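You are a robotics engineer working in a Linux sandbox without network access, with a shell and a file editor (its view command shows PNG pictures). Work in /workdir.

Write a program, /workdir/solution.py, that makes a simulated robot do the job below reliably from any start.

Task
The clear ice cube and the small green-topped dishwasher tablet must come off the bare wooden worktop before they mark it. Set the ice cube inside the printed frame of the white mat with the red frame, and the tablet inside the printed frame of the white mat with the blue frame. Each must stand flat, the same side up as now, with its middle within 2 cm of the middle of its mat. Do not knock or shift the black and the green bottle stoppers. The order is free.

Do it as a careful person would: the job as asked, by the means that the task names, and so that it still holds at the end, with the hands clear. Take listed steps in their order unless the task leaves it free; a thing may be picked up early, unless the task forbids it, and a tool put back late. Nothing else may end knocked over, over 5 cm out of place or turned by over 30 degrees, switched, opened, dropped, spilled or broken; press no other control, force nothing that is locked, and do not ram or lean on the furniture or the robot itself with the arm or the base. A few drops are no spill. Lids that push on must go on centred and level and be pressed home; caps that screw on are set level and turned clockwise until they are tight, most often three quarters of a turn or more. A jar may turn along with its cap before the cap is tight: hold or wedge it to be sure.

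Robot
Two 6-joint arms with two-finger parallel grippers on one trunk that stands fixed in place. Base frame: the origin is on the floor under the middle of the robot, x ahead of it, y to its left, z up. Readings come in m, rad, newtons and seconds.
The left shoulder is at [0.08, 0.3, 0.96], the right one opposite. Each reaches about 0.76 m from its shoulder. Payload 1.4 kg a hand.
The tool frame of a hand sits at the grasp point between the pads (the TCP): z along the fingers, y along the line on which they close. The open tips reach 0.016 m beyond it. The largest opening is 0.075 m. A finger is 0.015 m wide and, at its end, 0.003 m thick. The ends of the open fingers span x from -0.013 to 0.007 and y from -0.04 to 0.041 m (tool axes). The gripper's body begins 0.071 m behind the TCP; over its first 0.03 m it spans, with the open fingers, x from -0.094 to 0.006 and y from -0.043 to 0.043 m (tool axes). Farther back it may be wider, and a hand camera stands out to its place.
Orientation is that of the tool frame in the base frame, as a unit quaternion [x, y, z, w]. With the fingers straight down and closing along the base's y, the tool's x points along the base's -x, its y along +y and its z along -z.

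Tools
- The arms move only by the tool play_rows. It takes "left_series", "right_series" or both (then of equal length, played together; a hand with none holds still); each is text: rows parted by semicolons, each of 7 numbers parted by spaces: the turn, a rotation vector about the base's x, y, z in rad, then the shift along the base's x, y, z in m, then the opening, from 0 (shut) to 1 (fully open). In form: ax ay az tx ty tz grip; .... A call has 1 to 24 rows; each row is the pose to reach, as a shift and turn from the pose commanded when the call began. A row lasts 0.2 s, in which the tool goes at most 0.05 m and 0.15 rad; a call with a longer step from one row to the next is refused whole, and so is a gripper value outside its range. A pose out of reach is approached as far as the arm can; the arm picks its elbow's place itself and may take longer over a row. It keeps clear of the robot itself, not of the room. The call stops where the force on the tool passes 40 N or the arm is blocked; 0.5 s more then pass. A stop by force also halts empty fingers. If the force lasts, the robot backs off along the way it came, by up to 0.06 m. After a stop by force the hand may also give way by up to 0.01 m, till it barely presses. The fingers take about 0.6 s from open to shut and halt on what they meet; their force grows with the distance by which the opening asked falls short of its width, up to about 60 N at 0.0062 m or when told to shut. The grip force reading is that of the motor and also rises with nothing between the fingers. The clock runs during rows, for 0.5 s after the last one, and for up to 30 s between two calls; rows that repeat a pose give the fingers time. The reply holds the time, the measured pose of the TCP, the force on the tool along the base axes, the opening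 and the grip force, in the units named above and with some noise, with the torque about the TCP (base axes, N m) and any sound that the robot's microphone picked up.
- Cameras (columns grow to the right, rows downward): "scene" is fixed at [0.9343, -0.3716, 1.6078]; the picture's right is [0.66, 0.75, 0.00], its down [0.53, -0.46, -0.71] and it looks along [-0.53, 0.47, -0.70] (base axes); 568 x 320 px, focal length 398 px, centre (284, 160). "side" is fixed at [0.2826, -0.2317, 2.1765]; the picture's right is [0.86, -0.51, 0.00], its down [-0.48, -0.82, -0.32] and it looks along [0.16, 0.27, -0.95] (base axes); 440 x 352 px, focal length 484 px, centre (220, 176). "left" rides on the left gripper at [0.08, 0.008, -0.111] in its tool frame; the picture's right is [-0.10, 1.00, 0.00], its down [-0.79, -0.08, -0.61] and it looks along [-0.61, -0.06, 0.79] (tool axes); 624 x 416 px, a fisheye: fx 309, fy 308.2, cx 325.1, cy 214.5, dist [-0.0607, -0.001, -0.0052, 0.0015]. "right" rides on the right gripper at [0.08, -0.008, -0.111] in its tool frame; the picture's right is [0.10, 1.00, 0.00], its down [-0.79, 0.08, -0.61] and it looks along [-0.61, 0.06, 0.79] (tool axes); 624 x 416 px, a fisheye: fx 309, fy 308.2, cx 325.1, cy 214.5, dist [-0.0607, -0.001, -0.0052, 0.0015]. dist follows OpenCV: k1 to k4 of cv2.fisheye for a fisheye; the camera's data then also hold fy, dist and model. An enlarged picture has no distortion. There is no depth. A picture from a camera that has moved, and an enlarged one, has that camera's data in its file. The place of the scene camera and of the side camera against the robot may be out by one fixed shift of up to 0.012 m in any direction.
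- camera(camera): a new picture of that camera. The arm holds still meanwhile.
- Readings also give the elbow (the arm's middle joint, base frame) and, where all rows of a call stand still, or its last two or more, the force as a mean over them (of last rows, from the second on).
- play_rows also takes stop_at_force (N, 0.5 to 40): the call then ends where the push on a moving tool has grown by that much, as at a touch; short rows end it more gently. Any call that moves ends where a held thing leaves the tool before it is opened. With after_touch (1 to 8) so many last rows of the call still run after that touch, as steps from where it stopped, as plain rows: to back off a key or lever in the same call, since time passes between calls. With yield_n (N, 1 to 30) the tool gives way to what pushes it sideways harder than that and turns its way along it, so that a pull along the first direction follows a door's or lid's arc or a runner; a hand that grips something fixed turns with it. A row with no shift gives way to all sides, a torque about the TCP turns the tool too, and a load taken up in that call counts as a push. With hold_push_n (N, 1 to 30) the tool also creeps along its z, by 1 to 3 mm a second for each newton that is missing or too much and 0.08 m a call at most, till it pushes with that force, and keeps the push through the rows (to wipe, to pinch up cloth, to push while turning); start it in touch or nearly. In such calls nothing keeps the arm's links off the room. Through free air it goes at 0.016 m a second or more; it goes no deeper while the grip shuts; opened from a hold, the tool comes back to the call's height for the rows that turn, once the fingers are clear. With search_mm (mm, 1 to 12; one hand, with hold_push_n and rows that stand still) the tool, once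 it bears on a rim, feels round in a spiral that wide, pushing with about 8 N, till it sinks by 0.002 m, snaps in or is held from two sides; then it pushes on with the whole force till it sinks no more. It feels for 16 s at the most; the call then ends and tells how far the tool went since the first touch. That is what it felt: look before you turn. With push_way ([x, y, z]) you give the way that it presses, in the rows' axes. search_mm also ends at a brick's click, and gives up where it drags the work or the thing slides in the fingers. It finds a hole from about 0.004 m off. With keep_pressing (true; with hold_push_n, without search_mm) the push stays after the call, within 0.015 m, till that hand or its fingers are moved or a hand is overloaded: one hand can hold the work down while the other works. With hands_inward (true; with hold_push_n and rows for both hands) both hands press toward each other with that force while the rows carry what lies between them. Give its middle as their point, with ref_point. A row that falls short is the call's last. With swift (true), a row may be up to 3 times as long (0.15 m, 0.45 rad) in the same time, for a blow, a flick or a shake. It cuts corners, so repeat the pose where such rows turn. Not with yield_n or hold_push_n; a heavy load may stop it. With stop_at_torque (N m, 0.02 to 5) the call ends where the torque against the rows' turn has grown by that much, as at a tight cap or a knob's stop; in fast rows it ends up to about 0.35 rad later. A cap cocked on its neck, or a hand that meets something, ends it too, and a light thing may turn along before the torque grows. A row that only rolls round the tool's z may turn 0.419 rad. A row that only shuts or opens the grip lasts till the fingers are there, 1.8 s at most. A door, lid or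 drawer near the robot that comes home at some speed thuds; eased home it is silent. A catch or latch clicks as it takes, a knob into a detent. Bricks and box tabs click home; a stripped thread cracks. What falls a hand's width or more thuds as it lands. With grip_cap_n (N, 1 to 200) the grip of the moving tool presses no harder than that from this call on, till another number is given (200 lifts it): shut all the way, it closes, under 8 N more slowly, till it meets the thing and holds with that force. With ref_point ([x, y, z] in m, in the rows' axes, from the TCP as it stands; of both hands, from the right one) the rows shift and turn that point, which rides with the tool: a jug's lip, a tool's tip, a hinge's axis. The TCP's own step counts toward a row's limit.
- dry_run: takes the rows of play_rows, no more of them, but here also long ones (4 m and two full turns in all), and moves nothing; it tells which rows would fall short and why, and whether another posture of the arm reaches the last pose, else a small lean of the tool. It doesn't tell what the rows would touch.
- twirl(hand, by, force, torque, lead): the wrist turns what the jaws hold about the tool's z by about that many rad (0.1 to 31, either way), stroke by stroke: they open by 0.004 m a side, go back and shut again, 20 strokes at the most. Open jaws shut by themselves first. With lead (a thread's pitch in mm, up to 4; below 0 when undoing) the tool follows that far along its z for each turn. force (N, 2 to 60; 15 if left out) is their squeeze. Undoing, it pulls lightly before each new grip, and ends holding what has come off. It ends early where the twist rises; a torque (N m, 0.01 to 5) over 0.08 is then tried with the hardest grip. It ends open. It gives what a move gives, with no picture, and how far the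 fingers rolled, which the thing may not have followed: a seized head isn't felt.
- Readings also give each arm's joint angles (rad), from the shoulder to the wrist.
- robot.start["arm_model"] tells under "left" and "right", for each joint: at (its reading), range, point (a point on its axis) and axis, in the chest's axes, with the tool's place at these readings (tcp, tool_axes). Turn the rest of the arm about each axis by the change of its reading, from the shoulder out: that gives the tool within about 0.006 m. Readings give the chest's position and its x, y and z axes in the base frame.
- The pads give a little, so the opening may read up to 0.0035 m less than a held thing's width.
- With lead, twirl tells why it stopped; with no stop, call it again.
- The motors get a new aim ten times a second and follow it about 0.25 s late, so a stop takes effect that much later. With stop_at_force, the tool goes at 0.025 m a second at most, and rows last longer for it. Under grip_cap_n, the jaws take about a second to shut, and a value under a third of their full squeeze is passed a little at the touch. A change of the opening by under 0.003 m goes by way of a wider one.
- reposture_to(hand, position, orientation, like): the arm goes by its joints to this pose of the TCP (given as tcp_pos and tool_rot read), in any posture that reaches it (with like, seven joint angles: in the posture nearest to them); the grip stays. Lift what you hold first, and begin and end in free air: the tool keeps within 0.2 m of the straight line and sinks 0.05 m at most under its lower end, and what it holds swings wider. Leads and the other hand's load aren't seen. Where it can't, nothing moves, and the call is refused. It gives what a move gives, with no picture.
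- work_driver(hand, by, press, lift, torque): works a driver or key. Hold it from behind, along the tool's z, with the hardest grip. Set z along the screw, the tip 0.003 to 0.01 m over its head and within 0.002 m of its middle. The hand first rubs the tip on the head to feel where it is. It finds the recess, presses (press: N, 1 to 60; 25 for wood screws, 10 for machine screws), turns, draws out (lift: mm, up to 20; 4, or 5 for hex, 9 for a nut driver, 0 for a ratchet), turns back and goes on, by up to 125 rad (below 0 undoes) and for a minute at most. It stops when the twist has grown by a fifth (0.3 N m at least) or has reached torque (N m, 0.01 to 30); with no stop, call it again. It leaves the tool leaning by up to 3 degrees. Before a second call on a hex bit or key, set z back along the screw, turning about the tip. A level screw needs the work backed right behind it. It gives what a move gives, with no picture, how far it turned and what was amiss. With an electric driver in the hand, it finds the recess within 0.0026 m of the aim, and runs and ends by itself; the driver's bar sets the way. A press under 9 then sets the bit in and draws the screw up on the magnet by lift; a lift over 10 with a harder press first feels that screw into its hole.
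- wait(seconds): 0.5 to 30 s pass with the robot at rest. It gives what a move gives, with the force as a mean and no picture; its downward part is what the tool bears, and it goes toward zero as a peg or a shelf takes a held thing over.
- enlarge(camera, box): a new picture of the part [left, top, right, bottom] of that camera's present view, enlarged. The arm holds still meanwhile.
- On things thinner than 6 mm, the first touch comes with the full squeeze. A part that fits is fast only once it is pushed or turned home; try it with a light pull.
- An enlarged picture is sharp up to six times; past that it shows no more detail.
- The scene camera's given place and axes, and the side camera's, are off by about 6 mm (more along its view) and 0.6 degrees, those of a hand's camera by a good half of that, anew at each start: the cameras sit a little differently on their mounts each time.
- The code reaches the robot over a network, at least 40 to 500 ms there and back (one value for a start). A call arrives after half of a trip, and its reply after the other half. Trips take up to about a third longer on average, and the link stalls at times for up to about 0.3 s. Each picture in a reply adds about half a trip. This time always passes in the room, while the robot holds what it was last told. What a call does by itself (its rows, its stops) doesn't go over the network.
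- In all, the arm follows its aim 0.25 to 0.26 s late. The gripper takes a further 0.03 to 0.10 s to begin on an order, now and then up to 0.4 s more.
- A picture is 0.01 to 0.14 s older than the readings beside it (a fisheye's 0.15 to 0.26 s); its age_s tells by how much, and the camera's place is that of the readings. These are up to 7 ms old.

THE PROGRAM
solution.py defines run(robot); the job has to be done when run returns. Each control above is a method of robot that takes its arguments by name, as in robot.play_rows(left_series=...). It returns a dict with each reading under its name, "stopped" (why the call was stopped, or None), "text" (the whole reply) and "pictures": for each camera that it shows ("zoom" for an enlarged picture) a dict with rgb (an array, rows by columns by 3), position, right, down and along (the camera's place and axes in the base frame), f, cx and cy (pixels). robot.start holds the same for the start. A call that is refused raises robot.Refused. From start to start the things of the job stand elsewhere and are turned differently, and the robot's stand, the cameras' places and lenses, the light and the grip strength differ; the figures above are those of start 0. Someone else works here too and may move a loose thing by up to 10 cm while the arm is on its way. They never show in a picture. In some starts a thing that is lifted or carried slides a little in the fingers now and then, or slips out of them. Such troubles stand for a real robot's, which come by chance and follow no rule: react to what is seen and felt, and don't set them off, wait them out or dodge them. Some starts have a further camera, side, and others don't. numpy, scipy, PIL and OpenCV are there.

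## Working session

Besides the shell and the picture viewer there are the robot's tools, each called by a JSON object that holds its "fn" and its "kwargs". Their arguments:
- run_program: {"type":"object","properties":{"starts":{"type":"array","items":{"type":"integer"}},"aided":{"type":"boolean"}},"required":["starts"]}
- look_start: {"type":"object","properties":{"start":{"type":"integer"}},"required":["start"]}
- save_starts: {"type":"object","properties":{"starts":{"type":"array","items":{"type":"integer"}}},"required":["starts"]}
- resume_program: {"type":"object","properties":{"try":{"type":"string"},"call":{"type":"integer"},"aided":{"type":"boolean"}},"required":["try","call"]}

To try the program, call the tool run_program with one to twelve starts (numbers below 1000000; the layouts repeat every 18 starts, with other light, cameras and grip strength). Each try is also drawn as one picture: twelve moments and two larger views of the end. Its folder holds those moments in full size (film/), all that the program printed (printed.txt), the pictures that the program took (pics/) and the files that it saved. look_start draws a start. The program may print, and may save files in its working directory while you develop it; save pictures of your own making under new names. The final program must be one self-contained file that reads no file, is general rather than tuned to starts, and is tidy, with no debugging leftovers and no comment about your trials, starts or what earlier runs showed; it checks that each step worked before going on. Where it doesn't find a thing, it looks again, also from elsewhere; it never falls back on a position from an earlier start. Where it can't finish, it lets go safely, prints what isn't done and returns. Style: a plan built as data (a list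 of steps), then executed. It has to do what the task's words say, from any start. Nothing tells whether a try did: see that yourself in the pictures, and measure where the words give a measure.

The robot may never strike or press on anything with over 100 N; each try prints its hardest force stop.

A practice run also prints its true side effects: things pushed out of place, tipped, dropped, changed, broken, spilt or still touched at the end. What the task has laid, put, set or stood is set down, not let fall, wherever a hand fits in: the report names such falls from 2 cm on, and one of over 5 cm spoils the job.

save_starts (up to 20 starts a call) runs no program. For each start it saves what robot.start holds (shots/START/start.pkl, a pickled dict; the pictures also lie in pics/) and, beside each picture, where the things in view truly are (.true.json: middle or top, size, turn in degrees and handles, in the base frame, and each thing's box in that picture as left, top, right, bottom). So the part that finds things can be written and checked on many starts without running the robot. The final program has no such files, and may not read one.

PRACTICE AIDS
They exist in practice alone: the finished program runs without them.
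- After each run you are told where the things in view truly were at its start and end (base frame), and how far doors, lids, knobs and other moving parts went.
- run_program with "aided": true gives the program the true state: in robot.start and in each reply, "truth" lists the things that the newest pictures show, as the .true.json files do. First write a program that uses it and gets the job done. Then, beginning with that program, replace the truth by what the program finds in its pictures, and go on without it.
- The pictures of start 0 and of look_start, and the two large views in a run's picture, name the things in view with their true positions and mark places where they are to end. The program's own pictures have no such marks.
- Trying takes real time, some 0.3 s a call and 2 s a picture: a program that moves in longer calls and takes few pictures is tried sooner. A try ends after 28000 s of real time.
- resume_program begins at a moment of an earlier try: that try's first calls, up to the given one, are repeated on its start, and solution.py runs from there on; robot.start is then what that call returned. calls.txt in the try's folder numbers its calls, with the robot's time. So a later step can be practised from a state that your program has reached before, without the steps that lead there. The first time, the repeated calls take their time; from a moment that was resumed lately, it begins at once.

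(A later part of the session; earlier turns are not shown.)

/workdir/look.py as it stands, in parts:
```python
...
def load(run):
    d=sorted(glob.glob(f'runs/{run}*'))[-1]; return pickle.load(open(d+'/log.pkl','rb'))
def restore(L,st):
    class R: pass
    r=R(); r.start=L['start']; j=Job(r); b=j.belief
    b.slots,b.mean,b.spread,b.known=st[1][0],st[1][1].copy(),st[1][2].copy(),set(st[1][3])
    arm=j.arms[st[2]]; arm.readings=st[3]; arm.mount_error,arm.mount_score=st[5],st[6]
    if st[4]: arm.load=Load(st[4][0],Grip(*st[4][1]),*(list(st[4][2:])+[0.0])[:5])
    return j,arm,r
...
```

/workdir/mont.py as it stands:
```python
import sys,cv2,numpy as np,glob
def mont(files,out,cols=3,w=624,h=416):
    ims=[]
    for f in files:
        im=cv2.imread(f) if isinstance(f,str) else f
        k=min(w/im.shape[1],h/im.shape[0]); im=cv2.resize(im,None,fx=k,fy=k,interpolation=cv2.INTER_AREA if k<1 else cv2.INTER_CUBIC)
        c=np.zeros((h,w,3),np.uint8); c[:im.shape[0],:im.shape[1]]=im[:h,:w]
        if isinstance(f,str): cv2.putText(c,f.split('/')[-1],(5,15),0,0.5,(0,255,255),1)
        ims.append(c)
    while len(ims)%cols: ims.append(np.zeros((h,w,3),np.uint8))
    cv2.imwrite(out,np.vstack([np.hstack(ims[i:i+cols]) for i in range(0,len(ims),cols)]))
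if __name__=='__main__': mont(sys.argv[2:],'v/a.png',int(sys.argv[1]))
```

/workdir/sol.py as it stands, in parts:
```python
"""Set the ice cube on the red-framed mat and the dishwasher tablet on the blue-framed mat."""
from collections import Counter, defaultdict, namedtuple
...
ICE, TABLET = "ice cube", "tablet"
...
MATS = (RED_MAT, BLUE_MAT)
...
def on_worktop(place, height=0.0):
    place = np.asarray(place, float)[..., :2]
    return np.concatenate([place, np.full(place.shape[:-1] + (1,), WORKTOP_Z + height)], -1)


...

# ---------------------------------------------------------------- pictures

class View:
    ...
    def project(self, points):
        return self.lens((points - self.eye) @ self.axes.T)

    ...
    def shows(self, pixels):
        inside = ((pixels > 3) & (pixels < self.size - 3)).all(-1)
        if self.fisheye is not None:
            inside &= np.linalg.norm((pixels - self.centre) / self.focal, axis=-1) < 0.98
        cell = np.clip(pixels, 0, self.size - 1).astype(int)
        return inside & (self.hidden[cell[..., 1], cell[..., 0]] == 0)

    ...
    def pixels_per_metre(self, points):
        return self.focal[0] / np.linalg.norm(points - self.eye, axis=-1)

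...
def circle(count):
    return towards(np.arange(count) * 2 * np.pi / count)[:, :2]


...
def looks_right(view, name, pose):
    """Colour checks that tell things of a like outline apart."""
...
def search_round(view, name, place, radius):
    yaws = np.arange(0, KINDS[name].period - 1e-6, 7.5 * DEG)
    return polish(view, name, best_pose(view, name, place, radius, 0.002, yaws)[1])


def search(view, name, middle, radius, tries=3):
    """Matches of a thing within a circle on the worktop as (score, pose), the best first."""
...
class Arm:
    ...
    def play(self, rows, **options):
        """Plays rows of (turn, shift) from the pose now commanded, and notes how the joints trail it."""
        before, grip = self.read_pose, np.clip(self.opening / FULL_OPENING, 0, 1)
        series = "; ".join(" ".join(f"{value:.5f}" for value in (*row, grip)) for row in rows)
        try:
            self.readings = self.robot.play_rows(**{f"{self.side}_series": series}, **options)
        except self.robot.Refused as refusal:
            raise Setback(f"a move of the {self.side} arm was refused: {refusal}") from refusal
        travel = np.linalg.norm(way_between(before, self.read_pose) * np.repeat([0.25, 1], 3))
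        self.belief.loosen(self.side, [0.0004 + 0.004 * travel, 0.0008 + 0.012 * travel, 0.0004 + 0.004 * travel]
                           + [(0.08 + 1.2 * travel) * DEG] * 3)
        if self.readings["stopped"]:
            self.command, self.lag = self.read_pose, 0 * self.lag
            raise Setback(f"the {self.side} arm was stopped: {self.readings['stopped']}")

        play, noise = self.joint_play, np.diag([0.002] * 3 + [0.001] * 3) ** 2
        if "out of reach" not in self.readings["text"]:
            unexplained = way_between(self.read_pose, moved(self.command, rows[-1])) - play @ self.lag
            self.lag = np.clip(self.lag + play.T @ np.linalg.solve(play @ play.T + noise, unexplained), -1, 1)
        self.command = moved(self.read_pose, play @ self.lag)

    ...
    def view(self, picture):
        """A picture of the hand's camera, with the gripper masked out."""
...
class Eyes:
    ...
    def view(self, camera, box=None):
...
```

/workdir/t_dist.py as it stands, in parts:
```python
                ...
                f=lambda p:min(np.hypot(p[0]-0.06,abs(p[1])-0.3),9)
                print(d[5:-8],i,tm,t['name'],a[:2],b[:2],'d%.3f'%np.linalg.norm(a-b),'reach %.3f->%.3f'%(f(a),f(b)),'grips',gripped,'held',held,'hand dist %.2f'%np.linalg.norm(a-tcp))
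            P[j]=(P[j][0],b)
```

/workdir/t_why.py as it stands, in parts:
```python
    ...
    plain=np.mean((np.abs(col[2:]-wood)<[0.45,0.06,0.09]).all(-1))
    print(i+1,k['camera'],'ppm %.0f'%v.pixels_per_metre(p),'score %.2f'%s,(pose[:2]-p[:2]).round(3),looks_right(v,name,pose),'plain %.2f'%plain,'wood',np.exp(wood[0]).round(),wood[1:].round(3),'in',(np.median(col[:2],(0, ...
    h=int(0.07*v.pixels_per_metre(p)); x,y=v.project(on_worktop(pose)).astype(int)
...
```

```bash
cd /workdir && cat > t_lo.py <<'E'
import pickle,sys,glob
from sol import *
from look import restore
from mont import mont
ims=[]
for d in sys.argv[1:]:
    L=pickle.load(open(f'/workdir/runs/{d}/log.pkl','rb'))
    p=[np.array(t['centre']) for t in L['start']['truth'] if t['name']=='ice cube'][0]
    print(d,p); n_im=0
    for i,(n,k,r) in enumerate(L['calls'][:110]):
        if n=='play_rows' or k['camera'] not in('left','right'): continue
        st=[s for s in L['states'] if s[0]<=i]
        nx=[s for s in L['states'] if s[0]>i and s[2]==k['camera']]
        j,arm,_=restore(L,st[-1])
        if arm.side!=k['camera'] or arm.pose.tcp[2]<1.03: continue
        v=arm.view(list(r['pictures'].values())[0]); px=v.project(p)
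        inside=((px>0)&(px<v.size)).all()
        if n=='camera': print('  ',i+1,k['camera'],'tcp',arm.pose.tcp.round(2),'px',px.round(),'shown',v.shows(px),'dist %.2f'%np.linalg.norm(p-v.eye),'slope %.2f'%((v.eye[2]-.91)/np.linalg.norm(p-v.eye)))
        if not inside: continue
        s,pose=search_round(v,ICE,p,0.03)
        if n!='camera':
            mid=np.mean([j.belief[m][:2] for m in MATS if m in j.belief.known],0)
            print('      ',i+1,'ppm %.0f mid %.0f'%(v.pixels_per_metre(p),v.pixels_per_metre(on_worktop(mid))),'score %.2f'%s,(pose[:2]-p[:2]).round(3),looks_right(v,ICE,pose),[(round(float(a),2),b.round(3)) for a,b in search(v,ICE,p,0.05)])
        if n_im<3 and (n!='camera' or n_im==0):
            im=np.uint8(v.rgb[...,::-1]).copy(); cv2.circle(im,tuple(px.astype(int)),int(.035*v.pixels_per_metre(p)),(255,0,255),1); cv2.putText(im,f'{d[4:]} {i+1}',(5,20),0,0.7,(0,255,255),2); ims.append(im); n_im+=1
mont(ims[:12],'v/a.png',3,468,312)
E
python3 t_lo.py 023_start3 023_start9 023_start2 023_start12 023_start15
```

```text
023_start3 [0.619 0.181 0.926]
   42 left tcp [0.42 0.09 1.05] px [491. 150.] shown True dist 0.36 slope 0.59
   43 left tcp [0.42 0.09 1.05] px [491. 150.] shown True dist 0.36 slope 0.59
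       44 ppm 668 mid 503 score 0.67 [-0.007  0.003] True [(0.63, array([0.609, 0.184, 1.309])), (0.6, array([0.617, 0.184, 1.204])), (0.53, array([0.609, 0.156, 0.026]))]
       45 ppm 411 mid 310 score 0.76 [-0.006  0.004] True [(0.76, array([0.613, 0.186, 1.405])), (0.57, array([0.621, 0.185, 1.44 ])), (0.53, array([0.62 , 0.159, 0.061]))]
   47 left tcp [0.33 0.35 1.05] px [197. 260.] shown False dist 0.47 slope 0.48
   48 left tcp [0.33 0.35 1.05] px [197. 260.] shown False dist 0.47 slope 0.48
       49 ppm 486 mid 377 score 0.22 [ 0.001 -0.021] False []
       50 ppm 1229 mid 952 score 0.21 [ 0.003 -0.026] False []
       51 ppm 307 mid 238 score 0.16 [ 0.023 -0.029] False []
       53 ppm 1371 mid 1062 score 0.19 [ 0.002 -0.026] False []
   58 right tcp [ 0.42 -0.09  1.05] px [397. 237.] shown False dist 0.49 slope 0.43
   59 right tcp [ 0.42 -0.09  1.05] px [397. 237.] shown False dist 0.49 slope 0.43
       60 ppm 432 mid 406 score 0.52 [0.028 0.011] False []
       61 ppm 506 mid 475 score 0.54 [0.028 0.01 ] False []
       62 ppm 298 mid 280 score 0.33 [0.025 0.021] False []
   64 right tcp [ 0.33 -0.35  1.05] px [602. 242.] shown True dist 0.69 slope 0.33
   65 right tcp [ 0.33 -0.35  1.05] px [602. 242.] shown True dist 0.69 slope 0.33
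       66 ppm 535 mid 525 score 0.87 [-0.014 -0.015] True [(0.23, array([0.64 , 0.228, 0.689])), (0.16, array([0.649, 0.175, 0.75 ]))]
023_start9 [0.614 0.056 0.926]
   19 left tcp [0.42 0.09 1.05] px [392. 185.] shown True dist 0.37 slope 0.58
   20 left tcp [0.42 0.09 1.05] px [392. 185.] shown True dist 0.37 slope 0.58
       21 ppm 662 mid 572 score 0.59 [-0.019  0.016] False []
       22 ppm 398 mid 344 score 0.59 [-0.011  0.015] False []
       23 ppm 640 mid 553 score 0.57 [-0.019  0.014] False []
   25 left tcp [0.33 0.35 1.05] px [127. 250.] shown True dist 0.53 slope 0.43
   26 left tcp [0.33 0.35 1.05] px [127. 250.] shown True dist 0.53 slope 0.43
       27 ppm 276 mid 241 score 0.50 [ 0.019 -0.017] True [(0.47, array([0.592, 0.062, 0.986])), (0.42, array([0.607, 0.06 , 1.344])), (0.32, array([0.591, 0.074, 1.213]))]
       28 ppm 1052 mid 917 score 0.89 [ 0.001 -0.005] True [(0.89, array([0.615, 0.051, 0.201])), (0.62, array([0.614, 0.058, 1.047])), (0.39, array([0.626, 0.038, 0.785]))]
   34 right tcp [ 0.42 -0.09  1.05] px [334. 215.] shown True dist 0.42 slope 0.51
   35 right tcp [ 0.42 -0.09  1.05] px [334. 215.] shown True dist 0.42 slope 0.51
       36 ppm 533 mid 552 score 0.71 [0.026 0.019] True [(0.71, array([0.64 , 0.075, 0.   ])), (0.66, array([0.636, 0.073, 0.035])), (0.33, array([0.619, 0.058, 0.428]))]
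       37 ppm 594 mid 615 score 0.71 [0.029 0.02 ] True [(0.71, array([0.643, 0.076, 0.   ])), (0.61, array([0.636, 0.074, 0.   ])), (0.34, array([0.616, 0.058, 0.428]))]
       38 ppm 354 mid 367 score 0.63 [0.024 0.02 ] True [(0.62, array([0.639, 0.077, 0.035])), (0.24, array([0.606, 0.018, 0.489]))]
   40 right tcp [ 0.33 -0.35  1.05] px [563. 246.] shown True dist 0.60 slope 0.38
   41 right tcp [ 0.33 -0.35  1.05] px [563. 246.] shown True dist 0.60 slope 0.38
       42 ppm 408 mid 434 score 0.67 [ 0.001 -0.01 ] True [(0.67, array([0.613, 0.045, 0.332])), (0.54, array([0.576, 0.05 , 0.524])), (0.24, array([0.597, 0.03 , 1.012]))]
   81 left tcp [0.43 0.09 1.05] px [389. 185.] shown True dist 0.36 slope 0.58
   82 left tcp [0.43 0.09 1.05] px [389. 185.] shown True dist 0.36 slope 0.58
       83 ppm 665 mid 575 score 0.62 [-0.005 -0.005] True [(0.62, array([0.609, 0.051, 1.335])), (0.37, array([0.585, 0.058, 1.44 ]))]
       84 ppm 403 mid 348 score 0.52 [-0.026  0.003] True [(0.4, array([0.606, 0.057, 0.716]))]
       85 ppm 644 mid 557 score 0.65 [-0.004 -0.003] True [(0.65, array([0.61 , 0.053, 1.405])), (0.35, array([0.585, 0.063, 1.344]))]
   87 left tcp [0.33 0.35 1.05] px [127. 251.] shown True dist 0.53 slope 0.43
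   88 left tcp [0.33 0.35 1.05] px [127. 251.] shown True dist 0.53 slope 0.43
       89 ppm 277 mid 243 score 0.51 [-0.027  0.015] True [(0.51, array([0.587, 0.07 , 1.213]))]
       90 ppm 1042 mid 915 score 0.88 [-0.005 -0.001] True [(0.88, array([0.609, 0.055, 0.07 ])), (0.51, array([0.606, 0.062, 1.012])), (0.42, array([0.618, 0.042, 0.785]))]
   94 right tcp [ 0.43 -0.09  1.05] px [336. 208.] shown True dist 0.41 slope 0.51
   95 right tcp [ 0.43 -0.09  1.05] px [336. 208.] shown True dist 0.41 slope 0.51
       96 ppm 495 mid 517 score 0.65 [0.002 0.005] True [(0.65, array([0.616, 0.06 , 0.096])), (0.26, array([0.607, 0.026, 0.463]))]
       97 ppm 613 mid 641 score 0.69 [0.004 0.007] True [(0.69, array([0.618, 0.063, 0.096])), (0.4, array([0.572, 0.016, 1.178])), (0.17, array([0.635, 0.03 , 1.248]))]
       98 ppm 351 mid 366 score 0.64 [-0.001  0.005] True [(0.64, array([0.613, 0.061, 0.201])), (0.24, array([0.586, 0.007, 0.489]))]
   100 right tcp [ 0.33 -0.35  1.06] px [561. 239.] shown True dist 0.60 slope 0.39
   101 right tcp [ 0.33 -0.35  1.06] px [561. 239.] shown True dist 0.60 slope 0.39
       102 ppm 387 mid 413 score 0.73 [ 0.    -0.006] True [(0.56, array([0.577, 0.053, 0.559])), (0.26, array([0.596, 0.034, 1.012]))]
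       103 ppm 717 mid 765 score 0.70 [ 0.007 -0.005] True [(0.37, array([0.572, 0.048, 0.812])), (0.35, array([0.591, 0.031, 0.716])), (0.32, array([0.63 , 0.02 , 0.497]))]
       105 ppm 412 mid 439 score 0.72 [ 0.002 -0.005] True [(0.52, array([0.574, 0.05 , 0.559])), (0.22, array([0.593, 0.03 , 1.012]))]
023_start2 [0.524 0.23  0.926]
   17 left tcp [0.42 0.09 1.05] px [517.  80.] shown True dist 0.29 slope 0.73
   18 left tcp [0.42 0.09 1.05] px [517.  80.] shown True dist 0.29 slope 0.73
   19 left tcp [0.42 0.09 1.05] px [517.  80.] shown True dist 0.29 slope 0.73
       20 ppm 817 mid 663 score 0.71 [-0.013  0.021] True [(0.72, array([0.511, 0.251, 0.   ])), (0.71, array([0.511, 0.251, 0.035])), (0.48, array([0.524, 0.256, 0.035]))]
       21 ppm 502 mid 407 score 0.63 [-0.01   0.023] True [(0.63, array([0.513, 0.252, 0.166])), (0.39, array([ 0.545,  0.26 , -0.07 ])), (0.39, array([0.515, 0.189, 0.131]))]
   23 left tcp [0.33 0.35 1.05] px [212. 217.] shown False dist 0.38 slope 0.60
   24 left tcp [0.33 0.35 1.05] px [212. 217.] shown False dist 0.38 slope 0.60
       25 ppm 616 mid 458 score 0.42 [ 0.006 -0.011] False []
       26 ppm 378 mid 282 score 0.46 [ 0.009 -0.011] False []
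       29 ppm 680 mid 506 score 0.41 [ 0.005 -0.011] False []
   34 right tcp [ 0.42 -0.09  1.05] px [464. 225.] shown True dist 0.48 slope 0.44
   35 right tcp [ 0.42 -0.09  1.05] px [464. 225.] shown True dist 0.48 slope 0.44
       36 ppm 491 mid 537 score 0.76 [0.004 0.008] True []
       37 ppm 305 mid 333 score 0.60 [0.01  0.008] True []
       38 ppm 525 mid 574 score 0.73 [0.006 0.009] True [(0.38, array([0.514, 0.26 , 1.248]))]
   40 right tcp [ 0.33 -0.35  1.05] px [634. 212.] shown False dist 0.68 slope 0.34
   41 right tcp [ 0.33 -0.35  1.05] px [634. 212.] shown False dist 0.68 slope 0.34
       42 ppm 358 mid 392 score 0.74 [-0.001 -0.026] True [(0.53, array([0.516, 0.207, 0.489]))]
023_start12 [ 0.59  -0.063  0.926]
   42 left tcp [0.42 0.09 1.05] px [301. 207.] shown True dist 0.39 slope 0.53
   43 left tcp [0.42 0.09 1.05] px [301. 207.] shown True dist 0.39 slope 0.53
       44 ppm 502 mid 471 score 0.66 [-0.016  0.009] True [(0.66, array([ 0.574, -0.054,  0.559])), (0.53, array([ 0.565, -0.092,  0.358]))]
       45 ppm 366 mid 343 score 0.68 [-0.008 -0.003] True [(0.68, array([ 0.582, -0.066,  0.812])), (0.34, array([ 0.577, -0.107,  0.916]))]
       46 ppm 591 mid 554 score 0.68 [-0.016  0.007] True [(0.68, array([ 0.574, -0.056,  0.62 ])), (0.63, array([ 0.569, -0.095,  0.489]))]
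   48 left tcp [0.33 0.35 1.05] px [ 73. 239.] shown True dist 0.58 slope 0.39
   49 left tcp [0.33 0.35 1.05] px [ 73. 239.] shown True dist 0.58 slope 0.39
       50 ppm 419 mid 401 score 0.40 [-0.025 -0.012] False [(0.19, array([ 0.593, -0.06 ,  0.62 ]))]
       51 ppm 883 mid 845 score 0.24 [0.029 0.   ] True [(0.17, array([ 0.593, -0.046,  1.117]))]
       53 ppm 251 mid 240 score 0.44 [-0.032 -0.029] False [(0.14, array([ 0.62 , -0.043,  1.047])), (0.13, array([ 0.622, -0.041,  1.108])), (-0.0, array([ 0.64 , -0.073,  0.82 ]))]
   58 right tcp [ 0.42 -0.09  1.05] px [265. 174.] shown True dist 0.34 slope 0.61
   59 right tcp [ 0.42 -0.09  1.05] px [265. 173.] shown True dist 0.34 slope 0.61
       60 ppm 679 mid 530 score 0.73 [0.    0.009] False []
       61 ppm 422 mid 329 score 0.74 [0.002 0.01 ] True []
       62 ppm 752 mid 587 score 0.68 [0.01  0.011] False [(0.57, array([ 0.619, -0.036,  0.419])), (0.4, array([ 0.587, -0.019,  0.881]))]
   64 right tcp [ 0.33 -0.35  1.05] px [524. 242.] shown True dist 0.51 slope 0.45
   65 right tcp [ 0.33 -0.35  1.05] px [524. 242.] shown True dist 0.51 slope 0.45
       66 ppm 461 mid 384 score 0.72 [-0.007 -0.009] True [(0.67, array([ 0.572, -0.079,  0.428])), (0.46, array([ 0.6  , -0.056,  0.131])), (0.25, array([ 0.604, -0.049,  0.855]))]
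       67 ppm 1137 mid 947 score 0.70 [-0.003 -0.003] True [(0.7, array([ 0.587, -0.066,  1.012])), (0.65, array([ 0.585, -0.064,  0.855])), (0.22, array([ 0.631, -0.03 ,  0.75 ]))]
       68 ppm 493 mid 411 score 0.69 [-0.007 -0.006] True [(0.44, array([ 0.6  , -0.057,  0.288])), (0.23, array([ 0.604, -0.049,  0.82 ])), (0.19, array([ 0.617, -0.079,  0.227]))]
023_start15 [0.598 0.064 0.926]
   36 left tcp [0.42 0.09 1.05] px [393. 173.] shown True dist 0.35 slope 0.61
   37 left tcp [0.42 0.09 1.05] px [393. 173.] shown True dist 0.35 slope 0.61
       38 ppm 614 mid 527 score 0.57 [-0.007 -0.003] True []
       39 ppm 416 mid 357 score 0.48 [-0.007 -0.003] True [(0.48, array([0.591, 0.061, 1.143]))]
       40 ppm 685 mid 588 score 0.58 [ 0.014 -0.001] False []
   42 left tcp [0.33 0.35 1.05] px [129. 243.] shown True dist 0.51 slope 0.45
   43 left tcp [0.33 0.35 1.05] px [129. 243.] shown True dist 0.51 slope 0.45
       44 ppm 452 mid 404 score 0.48 [ 0.004 -0.006] True [(0.45, array([0.6  , 0.064, 0.585])), (0.41, array([0.583, 0.079, 1.405]))]
       45 ppm 285 mid 254 score 0.48 [-0.018  0.02 ] True [(0.48, array([0.58 , 0.084, 1.178])), (0.38, array([0.642, 0.03 , 1.379]))]
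   52 right tcp [ 0.42 -0.09  1.05] px [348. 209.] shown True dist 0.41 slope 0.53
   53 right tcp [ 0.42 -0.09  1.05] px [348. 209.] shown True dist 0.41 slope 0.53
       54 ppm 540 mid 525 score 0.71 [0.032 0.023] True [(0.71, array([0.631, 0.087, 0.026])), (0.49, array([0.627, 0.043, 0.07 ])), (0.35, array([0.62 , 0.045, 0.393]))]
       55 ppm 583 mid 567 score 0.76 [0.032 0.022] True [(0.77, array([0.631, 0.087, 0.07 ])), (0.32, array([0.579, 0.041, 1.082])), (0.2, array([0.603, 0.02 , 0.585]))]
       56 ppm 360 mid 350 score 0.70 [0.015 0.013] True [(0.7, array([0.613, 0.077, 1.239])), (0.38, array([0.608, 0.022, 0.75 ]))]
   58 right tcp [ 0.33 -0.35  1.05] px [573. 240.] shown True dist 0.59 slope 0.39
   59 right tcp [ 0.33 -0.35  1.05] px [573. 240.] shown True dist 0.59 slope 0.39
       60 ppm 396 mid 396 score 0.81 [-0.011 -0.005] True []
       61 ppm 707 mid 708 score 0.82 [-0.011 -0.007] True [(0.14, array([0.632, 0.044, 0.75 ]))]
       63 ppm 415 mid 415 score 0.83 [-0.01  -0.004] True []
```

View /workdir/v/a.png

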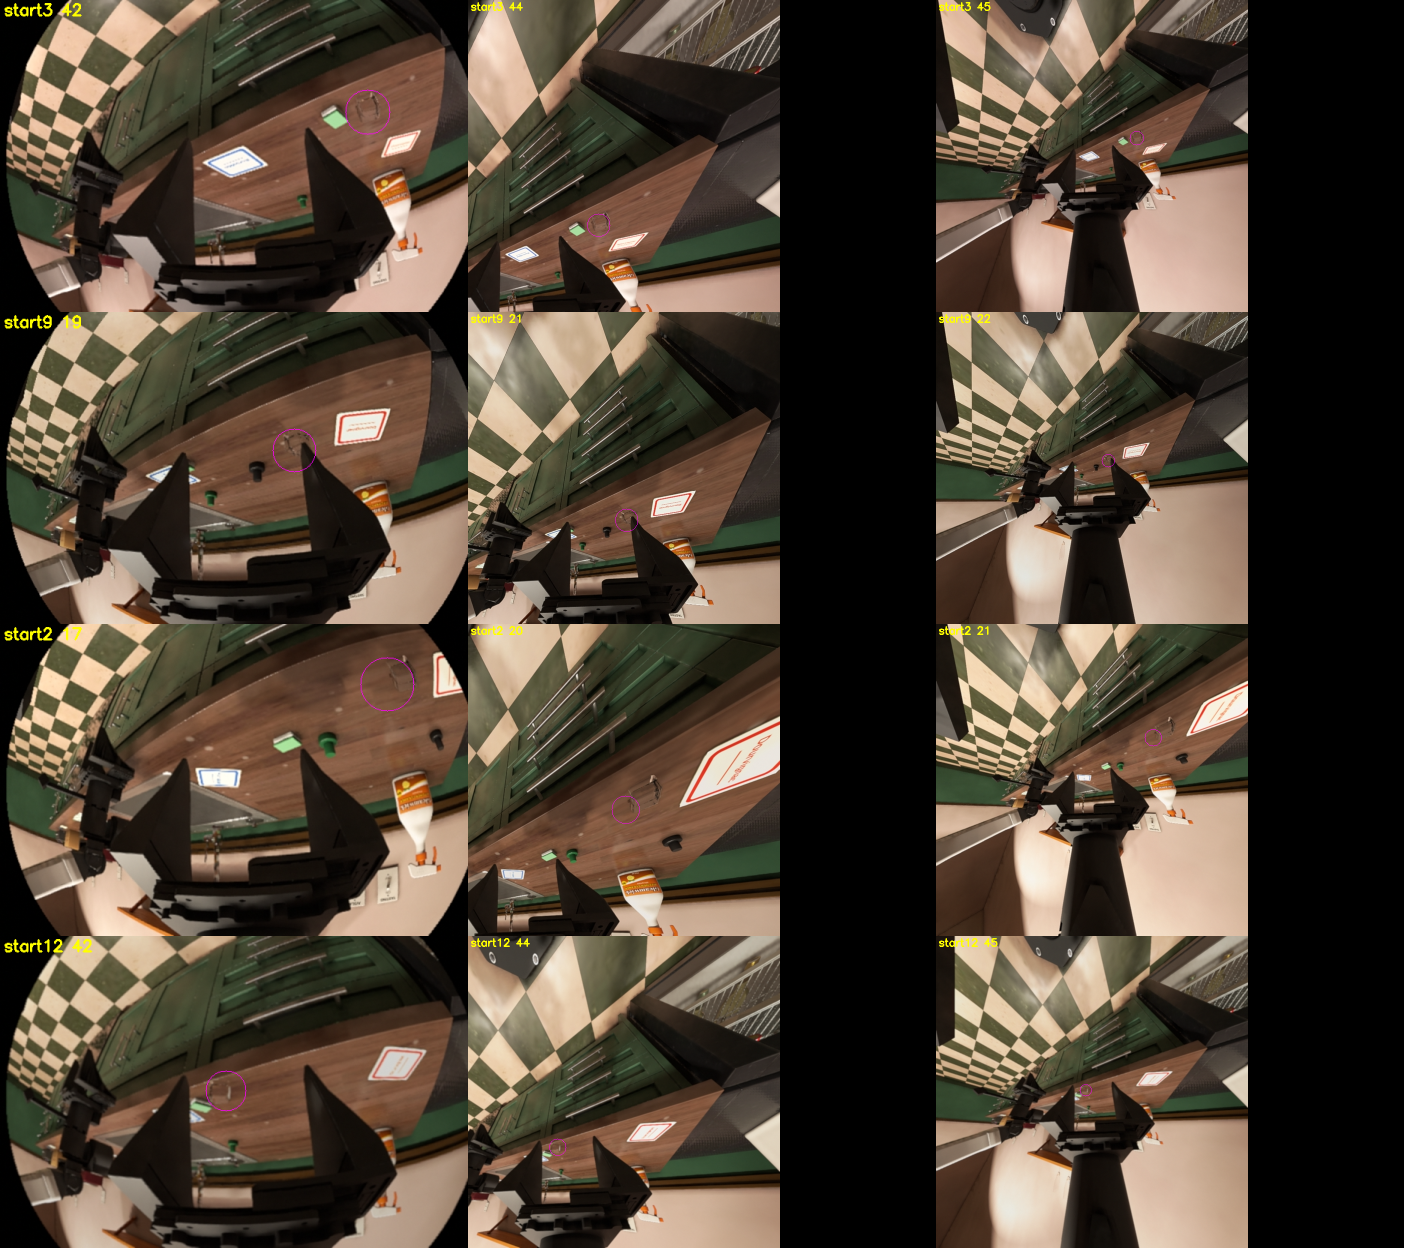

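```bash
cd /workdir && python3 - <<'E'
import pickle,numpy as np
for d in ('023_start9','018_start107'):
    L=pickle.load(open(f'/workdir/runs/{d}/log.pkl','rb')); c=0
    for i,(n,k,r) in enumerate(L['calls']):
        if n=='enlarge' and k['camera'] in('left','right'):
            p=r['pictures']['zoom']; b=k['box']; print(i+1,b,(b[2]-b[0],b[3]-b[1]),p['rgb'].shape,'f %.0f cx %.0f cy %.0f'%(p['f'],p['cx'],p['cy'])); c+=1
            if c>13: break
E
```

```text
21 [127, 0, 556, 286] (429, 286) (624, 624, 3) f 242 cx 264 cy 441
22 [0, 0, 336, 224] (336, 224) (624, 624, 3) f 146 cx 312 cy 312
23 [208, 0, 624, 277] (416, 277) (624, 624, 3) f 234 cx 122 cy 502
27 [0, 0, 400, 266] (400, 266) (624, 624, 3) f 146 cx 312 cy 312
28 [87, 133, 336, 299] (249, 166) (624, 624, 3) f 554 cx 604 cy 308
29 [166, 132, 424, 305] (258, 173) (624, 624, 3) f 658 cx 396 cy 301
36 [47, 0, 474, 284] (427, 284) (624, 624, 3) f 219 cx 469 cy 469
37 [229, 0, 624, 263] (395, 263) (624, 624, 3) f 244 cx 101 cy 523
38 [0, 0, 394, 263] (394, 263) (624, 624, 3) f 146 cx 312 cy 312
42 [228, 0, 624, 263] (396, 263) (624, 624, 3) f 243 cx 102 cy 522
43 [303, 131, 551, 297] (248, 166) (624, 624, 3) f 586 cx 43 cy 313
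44 [139, 137, 384, 300] (245, 163) (624, 624, 3) f 665 cx 491 cy 300
83 [111, 0, 545, 289] (434, 289) (624, 624, 3) f 240 cx 303 cy 430
84 [0, 0, 356, 237] (356, 237) (624, 624, 3) f 146 cx 312 cy 312
27 [233, 0, 437, 135] (204, 135) (624, 624, 3) f 702 cx 277 cy 738
30 [211, 47, 436, 196] (225, 149) (624, 624, 3) f 703 cx 317 cy 566
33 [180, 91, 469, 284] (289, 193) (624, 624, 3) f 562 cx 314 cy 374
41 [173, 49, 486, 258] (313, 209) (624, 624, 3) f 472 cx 300 cy 441
45 [170, 53, 483, 262] (313, 209) (624, 624, 3) f 476 cx 308 cy 432
49 [170, 52, 484, 262] (314, 210) (624, 624, 3) f 473 cx 307 cy 433
52 [170, 52, 483, 261] (313, 209) (624, 624, 3) f 475 cx 308 cy 434
61 [146, 0, 496, 233] (350, 233) (624, 624, 3) f 351 cx 323 cy 494
67 [215, 48, 461, 212] (246, 164) (624, 624, 3) f 633 cx 273 cy 530
70 [182, 81, 478, 278] (296, 197) (624, 624, 3) f 537 cx 299 cy 391
77 [168, 56, 483, 265] (315, 209) (624, 624, 3) f 475 cx 311 cy 425
81 [170, 56, 484, 264] (314, 208) (624, 624, 3) f 477 cx 307 cy 427
84 [171, 56, 484, 264] (313, 208) (624, 624, 3) f 479 cx 306 cy 427
87 [170, 56, 484, 265] (314, 209) (624, 624, 3) f 477 cx 307 cy 426
```

```bash
cd /workdir && ls && cat build.sh && wc -l src/*.py && cat src/a_head.py src/b_view.py
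```

```text
__pycache__
build.sh
chk.py
data.py
digest.py
ed.py
force_blind.py
force_short.py
herr.pkl
ice_hand.pkl
layouts.pkl
lib.py
look.py
mc1.txt
mc2.txt
mont.py
pics
rec.pkl
regA0.pkl
regA1.pkl
regB0.pkl
regB1.pkl
runs
shots
sol.py
solution.py
src
src_bak_012
src_bak_014
src_bak_018
start0
summ.py
t_col.py
t_det.py
t_dist.py
t_end.py
t_fing.py
t_fixed.py
t_fric.py
t_fric2.py
t_fric3.py
t_g.py
t_hand.py
t_hand2.py
t_hand3.py
t_hand4.py
t_hand5.py
t_hand6.py
t_herr.py
t_jump.py
t_lay.py
t_lo.py
t_mats.py
t_mc.py
t_onmat.py
t_onmat2.py
t_onmat3.py
t_onmat4.py
t_plan.py
t_plan2.py
t_rec.py
t_reg.py
t_reg2.py
t_short.py
t_show.py
t_spot.py
t_stop.py
t_surv.py
t_v.py
t_why.py
v
#!/bin/bash
cd /workdir; cat src/[a-y]_*.py > sol.py
if [ "$1" = dev ]; then cat sol.py src/z_dev.py > solution.py; elif [ "$1" = final ]; then cp sol.py solution.py; fi
   78 src/a_head.py
  100 src/b_view.py
  211 src/c_outline.py
  149 src/d_belief.py
  249 src/e_arm.py
  196 src/f_eyes.py
  263 src/g_plan.py
  324 src/h_job.py
   78 src/z_dev.py
 1648 total
"""Set the ice cube on the red-framed mat and the dishwasher tablet on the blue-framed mat."""
from collections import Counter, defaultdict, namedtuple
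from contextlib import suppress
from copy import copy, deepcopy
from functools import cached_property
from itertools import chain, product

import cv2
import numpy as np
from scipy.ndimage import maximum_filter
from scipy.spatial.transform import Rotation

UP = np.array([0.0, 0.0, 1.0])
DEG = np.pi / 180
WORKTOP_Z = 0.91
WORKTOP_MIDDLE, NEAREST_WORKTOP = np.array([0.6, 0.0]), 0.28

# Half sizes, height and yaw symmetry; the pixels per metre needed to find it; the outline scores that confirm
# it where it is expected, that will do where a search finds nothing better, and that end a search at once.
Kind = namedtuple("Kind", "half height period resolution fair likely sure")
ICE, TABLET = "ice cube", "tablet"
RED_MAT, BLUE_MAT = "red-framed mat", "blue-framed mat"
MATS = (RED_MAT, BLUE_MAT)
# The two stoppers, and room for whatever else looks like one and has to be kept clear of.
STOPPERS = tuple(f"stopper {number}" for number in range(1, 5))
KINDS = {
    TABLET: Kind((0.019, 0.0135), 0.016, 180 * DEG, 600, 0.65, 0.66, 0.78),
    **dict.fromkeys(MATS, Kind((0.047, 0.047), 0.002, 90 * DEG, 200, 0.42, 0.56, 0.68)),
    **dict.fromkeys(STOPPERS, Kind((0.016, 0.016), 0.035, 0.0, 600, 0.50, 0.51, 0.78)),
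    ICE: Kind((0.016, 0.016), 0.032, 90 * DEG, 1000, 0.50, 0.64, 0.76),
}
MAT_OF = {ICE: RED_MAT, TABLET: BLUE_MAT}
NEEDED = {ICE, TABLET, *MATS}
SOUGHT = NEEDED | set(STOPPERS[:2])
FRAME_INNER, FRAME_OUTER = 0.0365, 0.0411
ICE_ROUNDING = 0.003
MAT_THICKNESS = KINDS[RED_MAT].height


class Setback(Exception):
    """A step did not work out, so the rest of the plan has to be made anew."""


def unit(vectors):
    return vectors / (np.linalg.norm(vectors, axis=-1, keepdims=True) + 1e-12)


def turn(vector):
    return Rotation.from_rotvec(vector).as_matrix()


def wrap(angle, period=2 * np.pi):
    return (angle + period / 2) % period - period / 2


def towards(heading):
    return np.stack([np.cos(heading), np.sin(heading), np.zeros_like(heading)], -1)


def on_worktop(place, height=0.0):
    place = np.asarray(place, float)[..., :2]
    return np.concatenate([place, np.full(place.shape[:-1] + (1,), WORKTOP_Z + height)], -1)


def apart(a, b):
    return float(np.hypot(a[0] - b[0], a[1] - b[1]))


def size_of(name):
    return float(np.hypot(*KINDS[name].half)) if KINDS[name].period else KINDS[name].half[0]


def grid(*axes):
    return np.stack(np.meshgrid(*axes, indexing="ij"), -1)


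def blur(image, sigma):
    return cv2.GaussianBlur(image, (0, 0), sigma)


# ---------------------------------------------------------------- pictures

class View:
    """A picture with the place and the lens of its camera."""

    def __init__(self, picture, camera):
        self.camera = camera
        self.rgb = np.asarray(picture["rgb"], np.float32)
        self.eye = np.array(picture["position"], float)
        self.axes = Rotation.from_matrix([picture[k] for k in ("right", "down", "along")]).as_matrix()
        self.focal = np.array([picture["f"], picture.get("fy", picture["f"])], float)
        self.centre = np.array([picture["cx"], picture["cy"]], float)
        self.fisheye = picture["dist"] if picture.get("model") == "fisheye" else None
        self.size = np.array(self.rgb.shape[1::-1])
        self.hidden = np.zeros(self.rgb.shape[:2], np.uint8)
        self.given_eye, self.given_axes = self.eye, self.axes
        self.pivot, self.frame = self.eye, self.axes.T

    def over(self, level):
        """The same view for things that stand so far above the worktop."""
        view = copy(self)
        view.eye, view.given_eye, view.pivot = np.array([self.eye, self.given_eye, self.pivot]) - level * UP
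        return view

    def lens(self, local):
        """Pixels of points given in the camera's axes."""
        if self.fisheye is None:
            scale = 1 / np.maximum(local[..., 2], 1e-4)
        else:
            radius = np.hypot(local[..., 0], local[..., 1]) + 1e-12
            angle = np.arctan2(radius, local[..., 2])
            bend = np.polyval([*self.fisheye[::-1], 1.0], np.minimum(angle, 1.3) ** 2)
            scale = angle * bend / radius
        return self.centre + self.focal * local[..., :2] * scale[..., None]

    def project(self, points):
        return self.lens((points - self.eye) @ self.axes.T)

    @staticmethod
    def sample(image, pixels):
        flat = np.float32(pixels).reshape(-1, 2) - np.float32(0.5)
        width = int(np.sqrt(len(flat))) + 1
        rows = np.pad(flat, ((0, width * width - len(flat)), (0, 0))).reshape(width, width, 2)
        values = cv2.remap(image, rows, None, cv2.INTER_LINEAR, borderMode=cv2.BORDER_REPLICATE)
        return values.ravel()[:len(flat)].reshape(pixels.shape[:-1])

    def shows(self, pixels):
        inside = ((pixels > 3) & (pixels < self.size - 3)).all(-1)
        if self.fisheye is not None:
            inside &= np.linalg.norm((pixels - self.centre) / self.focal, axis=-1) < 0.98
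        cell = np.clip(pixels, 0, self.size - 1).astype(int)
        return inside & (self.hidden[cell[..., 1], cell[..., 0]] == 0)

    def hide(self, points):
        """Marks what lies behind the solid spanned by these points as not seen."""
        pixels = np.clip(self.project(points), -4000, 4000)
        cv2.fillConvexPoly(self.hidden, cv2.convexHull(np.int32(pixels)), 1)

    def pixels_per_metre(self, points):
        return self.focal[0] / np.linalg.norm(points - self.eye, axis=-1)

    @cached_property
    def light(self):
        return np.log(self.rgb @ np.float32([0.35, 0.45, 0.2]) + 12)

    @cached_property
    def dark(self):
        return -np.log(self.rgb[..., 0] + 12)

    @cached_property
    def green(self):
        red, green = self.rgb[..., 0], self.rgb[..., 1]
        return (green - red) / (green + red + 24)

    @cached_property
    def dark_or_green(self):
        return self.dark + 2 * self.green

    @cached_property
    def blue(self):
        red, blue = self.rgb[..., 0], self.rgb[..., 2]
        return (blue - red) / (blue + red + 24)

    @cached_property
    def lines(self):
        """Structure tensor of the finest detail, which the wood lacks and the edges of the ice have."""
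        fine = blur(self.light, 0.7) - blur(self.light, 1.8)
        across, down = (cv2.Sobel(fine, cv2.CV_32F, *order, scale=1 / 8) for order in ((1, 0), (0, 1)))
        return [blur(product, 1.0) for product in (across * across, across * down, down * down)]

    @cached_property
    def detail(self):
        return 0.5 * np.log(self.lines[0] + self.lines[2] + np.float32(1e-3 ** 2))

    def line_strength(self, pixels, normals):
        xx, xy, yy = (self.sample(part, pixels) for part in self.lines)
        x, y = normals[..., 0], normals[..., 1]
        return 0.5 * np.log(np.maximum(xx * x * x + 2 * xy * x * y + yy * y * y, 0) + 1e-3 ** 2)
```

```bash
cd /workdir && cat src/f_eyes.py
```

```text
# ---------------------------------------------------------------- looking

# Slides in the fingers that are tried, and the grid on which a held thing's near face is read.
SLIDES = np.arange(-0.004, 0.028, 0.0005)
FACE_HEIGHTS, FACE_WIDTHS = np.arange(-0.04, 0.025, 0.0005), np.linspace(-0.026, 0.026, 105)


def band(profile, low, high):
    """Mean of a profile over the face between these heights above the thing's foot, for each of the slides."""
    return np.interp(np.linspace(low, high, 12) - SLIDES[:, None], FACE_HEIGHTS, profile).mean(1)


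def strips(face, inner, outer):
    """Profiles of the two upright strips between these distances from the middle of the face."""
    return np.array([face[:, (side * FACE_WIDTHS > inner) & (side * FACE_WIDTHS < outer)].mean(1) for side in (-1, 1)])


def tablet_scores(view, pixels):
    """The tablet's face is green above and white below."""
    green = np.median(view.sample(view.green, pixels[:, np.abs(FACE_WIDTHS) < 0.012]), axis=1)
    return band(green, 0.011, 0.015) - band(green, 0.002, 0.009)


def ice_scores(view, pixels):
    """The ice has level lines near its foot that don't run on beside it, and upright edges that end there."""
    level = view.line_strength(pixels, unit(pixels[1:2] - pixels[:1]))
    upright = view.line_strength(pixels, unit(pixels[:, 1:2] - pixels[:, :1]))
    lines = np.quantile(level[:, np.abs(FACE_WIDTHS) < 0.012], 0.2, axis=1) - 0.35 * strips(level, 0.019, 0.026).max(0)
    edges = (strips(upright, 0.0125, 0.0165) - strips(upright, 0.019, 0.023)).min(0)
    return (band(lines, 0.001, 0.007) - 0.7 * band(lines, -0.005, -0.001) - 0.3 * band(lines, 0.010, 0.016)
            + 0.5 * (band(edges, 0.002, 0.010) - band(edges, -0.009, -0.001)))


class Eyes:
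    """Takes pictures and keeps the belief up to date with them."""

    def __init__(self, robot, belief, arms):
        self.robot, self.belief, self.arms = robot, belief, arms
        self.fixed = [camera for camera in ("scene", "side") if camera in robot.start["pictures"]]
        for camera in self.fixed:
            belief.reset(camera, np.zeros(6), [0.009, 0.009, 0.012] + [0.7 * DEG] * 3)
        self.mistakes = []

    def view(self, camera, box=None):
        if box is None:
            picture = self.robot.camera(camera=camera)["pictures"][camera]
        else:
            picture = self.robot.enlarge(camera=camera, box=[int(edge) for edge in box])["pictures"]["zoom"]
        if camera in self.arms:
            return self.arms[camera].view(picture)
        view = View(picture, camera)
        self.belief.aim(view)
        return view

    @staticmethod
    def boxes(view, points, radius):
        """Middles and half sizes of the parts of a view that show so much round each point."""
        half = np.clip(radius * view.pixels_per_metre(points) / view.size[1], 1 / 12, 0.35)[..., None] * view.size
        return np.clip(view.project(points), half, view.size - half), half

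    def close_up(self, view, point, radius):
        middle, half = self.boxes(view, point, radius)
        return self.view(view.camera, [*(middle - half), *(middle + half)])

    def close_ups(self, view, middle, radius):
        """Enlarged pictures that cover a circle on the worktop, the likeliest parts first."""
        steps = np.linspace(-radius, radius, 41)
        points = on_worktop(grid(middle[0] + steps, middle[1] + steps).reshape(-1, 2), 0.016)
        distances = np.linalg.norm(points[:, :2] - middle[:2], axis=-1)
        pixels = view.project(points)
        wanted = view.shows(pixels) & (distances < radius) & (points[:, 0] > NEAREST_WORKTOP)
        wanted &= view.eye[2] - WORKTOP_Z > 0.4 * np.linalg.norm(points - view.eye, axis=-1)
        points, pixels, chance = points[wanted], pixels[wanted], np.exp(-distances[wanted] / (0.3 * radius))
        middles, halves = self.boxes(view, points, 0.1)
        margins = 0.03 * view.pixels_per_metre(points)[:, None]
        covers = (np.abs(middles[:, None] - pixels) < halves[:, None] - margins).all(-1)
        enough = 0.01 * chance.sum()
        while len(points) and (covers @ chance).max() > enough:
            best = (covers @ chance).argmax()
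            chance = chance * ~covers[best]
            yield self.close_up(view, points[best], 0.1)

    def views_of(self, cameras, middle, radius):
        for camera in cameras:
            view = self.view(camera)
            yield view
            yield from self.close_ups(view, middle, radius)

    def is_free(self, name, pose):
        """Whether a match may be this thing: it isn't another one, nor one that proved wrong before."""
        others = [other for other in self.belief.known if other != name and (other in MATS) == (name in MATS)]
        taken = [self.belief[other] for other in others] + [place for other, place in self.mistakes if other == name]
        return all(apart(place, pose) > 0.026 for place in taken)

    def take_in(self, name, view, score, pose):
        self.belief.place(name, pose, 0.05)
        self.belief.fuse(view, name, pose, 0.0)
        self.belief.loosen(name, (1.1 - score) * np.array([0.008, 0.008, 5 * DEG]))

    def find(self, names, views, middle, radius, lenient=True):
        """Searches the views, in turn, for things within a circle. Returns whether all of them were found."""
        missing = {name: STOPPERS[0] if name in STOPPERS else name for name in KINDS if name in names}
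        matches = defaultdict(list)

        def accept(name, least_score):
            for score, pose, view in sorted(matches[missing[name]], key=lambda entry: -entry[0]):
                view, pose = self.belief.aimed_anew(view, name, pose)
                if score > least_score and self.is_free(name, pose):
                    self.take_in(name, view, score, pose)
                    del missing[name]
                    return

        for view in views:
            for model in set(missing.values()):
                if view.pixels_per_metre(on_worktop(middle)) > KINDS[model].resolution:
                    matches[model] += [(*entry, copy(view)) for entry in search(view, model, middle, radius)]
            for name in list(missing):
                accept(name, KINDS[name].sure)
            if SOUGHT.isdisjoint(missing):
                return not missing
        for name in list(missing) if lenient else ():
            accept(name, KINDS[name].likely)
        return not missing

    def survey(self, cameras):
        """Searches the whole worktop for the things whose place is not known."""
        belief = self.belief
        if set(MATS) - belief.known:
            self.find(set(MATS) - belief.known, map(self.view, cameras), WORKTOP_MIDDLE, 0.62)
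        if SOUGHT - belief.known:
            middle = np.mean([belief[mat][:2] for mat in MATS if mat in belief.known] or [WORKTOP_MIDDLE], 0)
            self.find(set(KINDS) - belief.known, self.views_of(cameras, middle, 0.5), middle, 0.55)

    def find_on_mats(self, name, view):
        """Searches the mats near a small thing's last place, where its surroundings don't give it away."""
        belief = self.belief
        for mat in [mat for mat in MATS if mat in belief.known and apart(belief[mat], belief[name]) < 0.15]:
            if name in MAT_OF and belief.in_view(view, mat):
                near = self.close_up(view, on_worktop(belief[mat], 0.016), 0.08).over(MAT_THICKNESS)
                score, pose = search_round(near, name, belief[mat], 0.056)
                if score > KINDS[name].sure:
                    self.take_in(name, near, score, pose)
                    return True
        return False

    def slide(self, arm, view):
        """How far the load has slid down in the fingers, from what its near face shows."""
        load, pose = arm.load, arm.pose
        foot, across = load.foot(pose), pose.frame[:, 1]
        face = foot - load.depth * towards(heading_of(pose.frame)) + grid(FACE_HEIGHTS, FACE_WIDTHS) @ [UP, across]
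        if load.name == TABLET:
            return SLIDES[tablet_scores(view, view.project(face)).argmax()]
        view, lift = self.close_up(view, foot, 0.05), (foot[2] - WORKTOP_Z) * UP
        shifts = lift + grid(np.arange(-2, 3) * 0.0007, -SLIDES).reshape(-1, 2) @ [across, UP]
        fits = match(view, outline(ICE, load.pose(pose), view.eye - lift), shifts, 0.6, 0.45).reshape(5, -1).max(0)
        unchanged = np.abs(SLIDES - load.slide) < 0.004
        return SLIDES[np.argmax(ice_scores(view, view.project(face)) + 2.5 * fits + 0.15 * unchanged)]

    def look(self, arm, needed=(), view=None):
        """Updates the things in the hand's view; those that aren't in their place are sought nearby.

        Tells for each thing that was seen whether the hand's camera showed it: needed ones are sought with all.
        """
        belief, view = self.belief, view or self.view(arm.side)
        seen, missed = {}, set()
        for name in [name for name in KINDS if name in belief.known]:
            own_view, middle = view, on_worktop(belief[name], 0.016)
            if name == ICE:
                if apart(middle, view.eye) > 0.25 or not view.shows(view.project(middle)):
                    continue
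                own_view = self.close_up(view, middle, 0.04 + 2 * belief.doubt(view, ICE))
            if arm.load:
                own_view.hide(in_base(arm.pose, arm.load.corners))
            if not belief.in_view(own_view, name):
                continue
            if belief.track(own_view, name):
                seen[name] = True
                belief.sightings.append((name, belief[name]))
            else:
                missed.add(name)
        belief.aim(view)
        for name in [name for name in KINDS if name in (missed | set(needed)) - set(seen) - set(STOPPERS)]:
            place = belief[name]
            views = chain([view], self.close_ups(view, place, 0.13) if name == ICE else [])
            if self.find({name}, views, place, 0.13, lenient=name in needed):
                seen[name] = True
            elif name in needed and self.find_on_mats(name, view):
                seen[name] = True
            elif name in needed and self.find({name}, self.views_of(self.fixed, place, 0.13), place, 0.13):
                seen[name] = False
        moved = [name for name in STOPPERS if name in missed]
        for name in moved + [name for name in STOPPERS if name not in belief.known][:1]:
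            self.find({name}, [view], belief[name] if name in moved else arm.pose.tcp, 0.15, lenient=False)
        return seen
```

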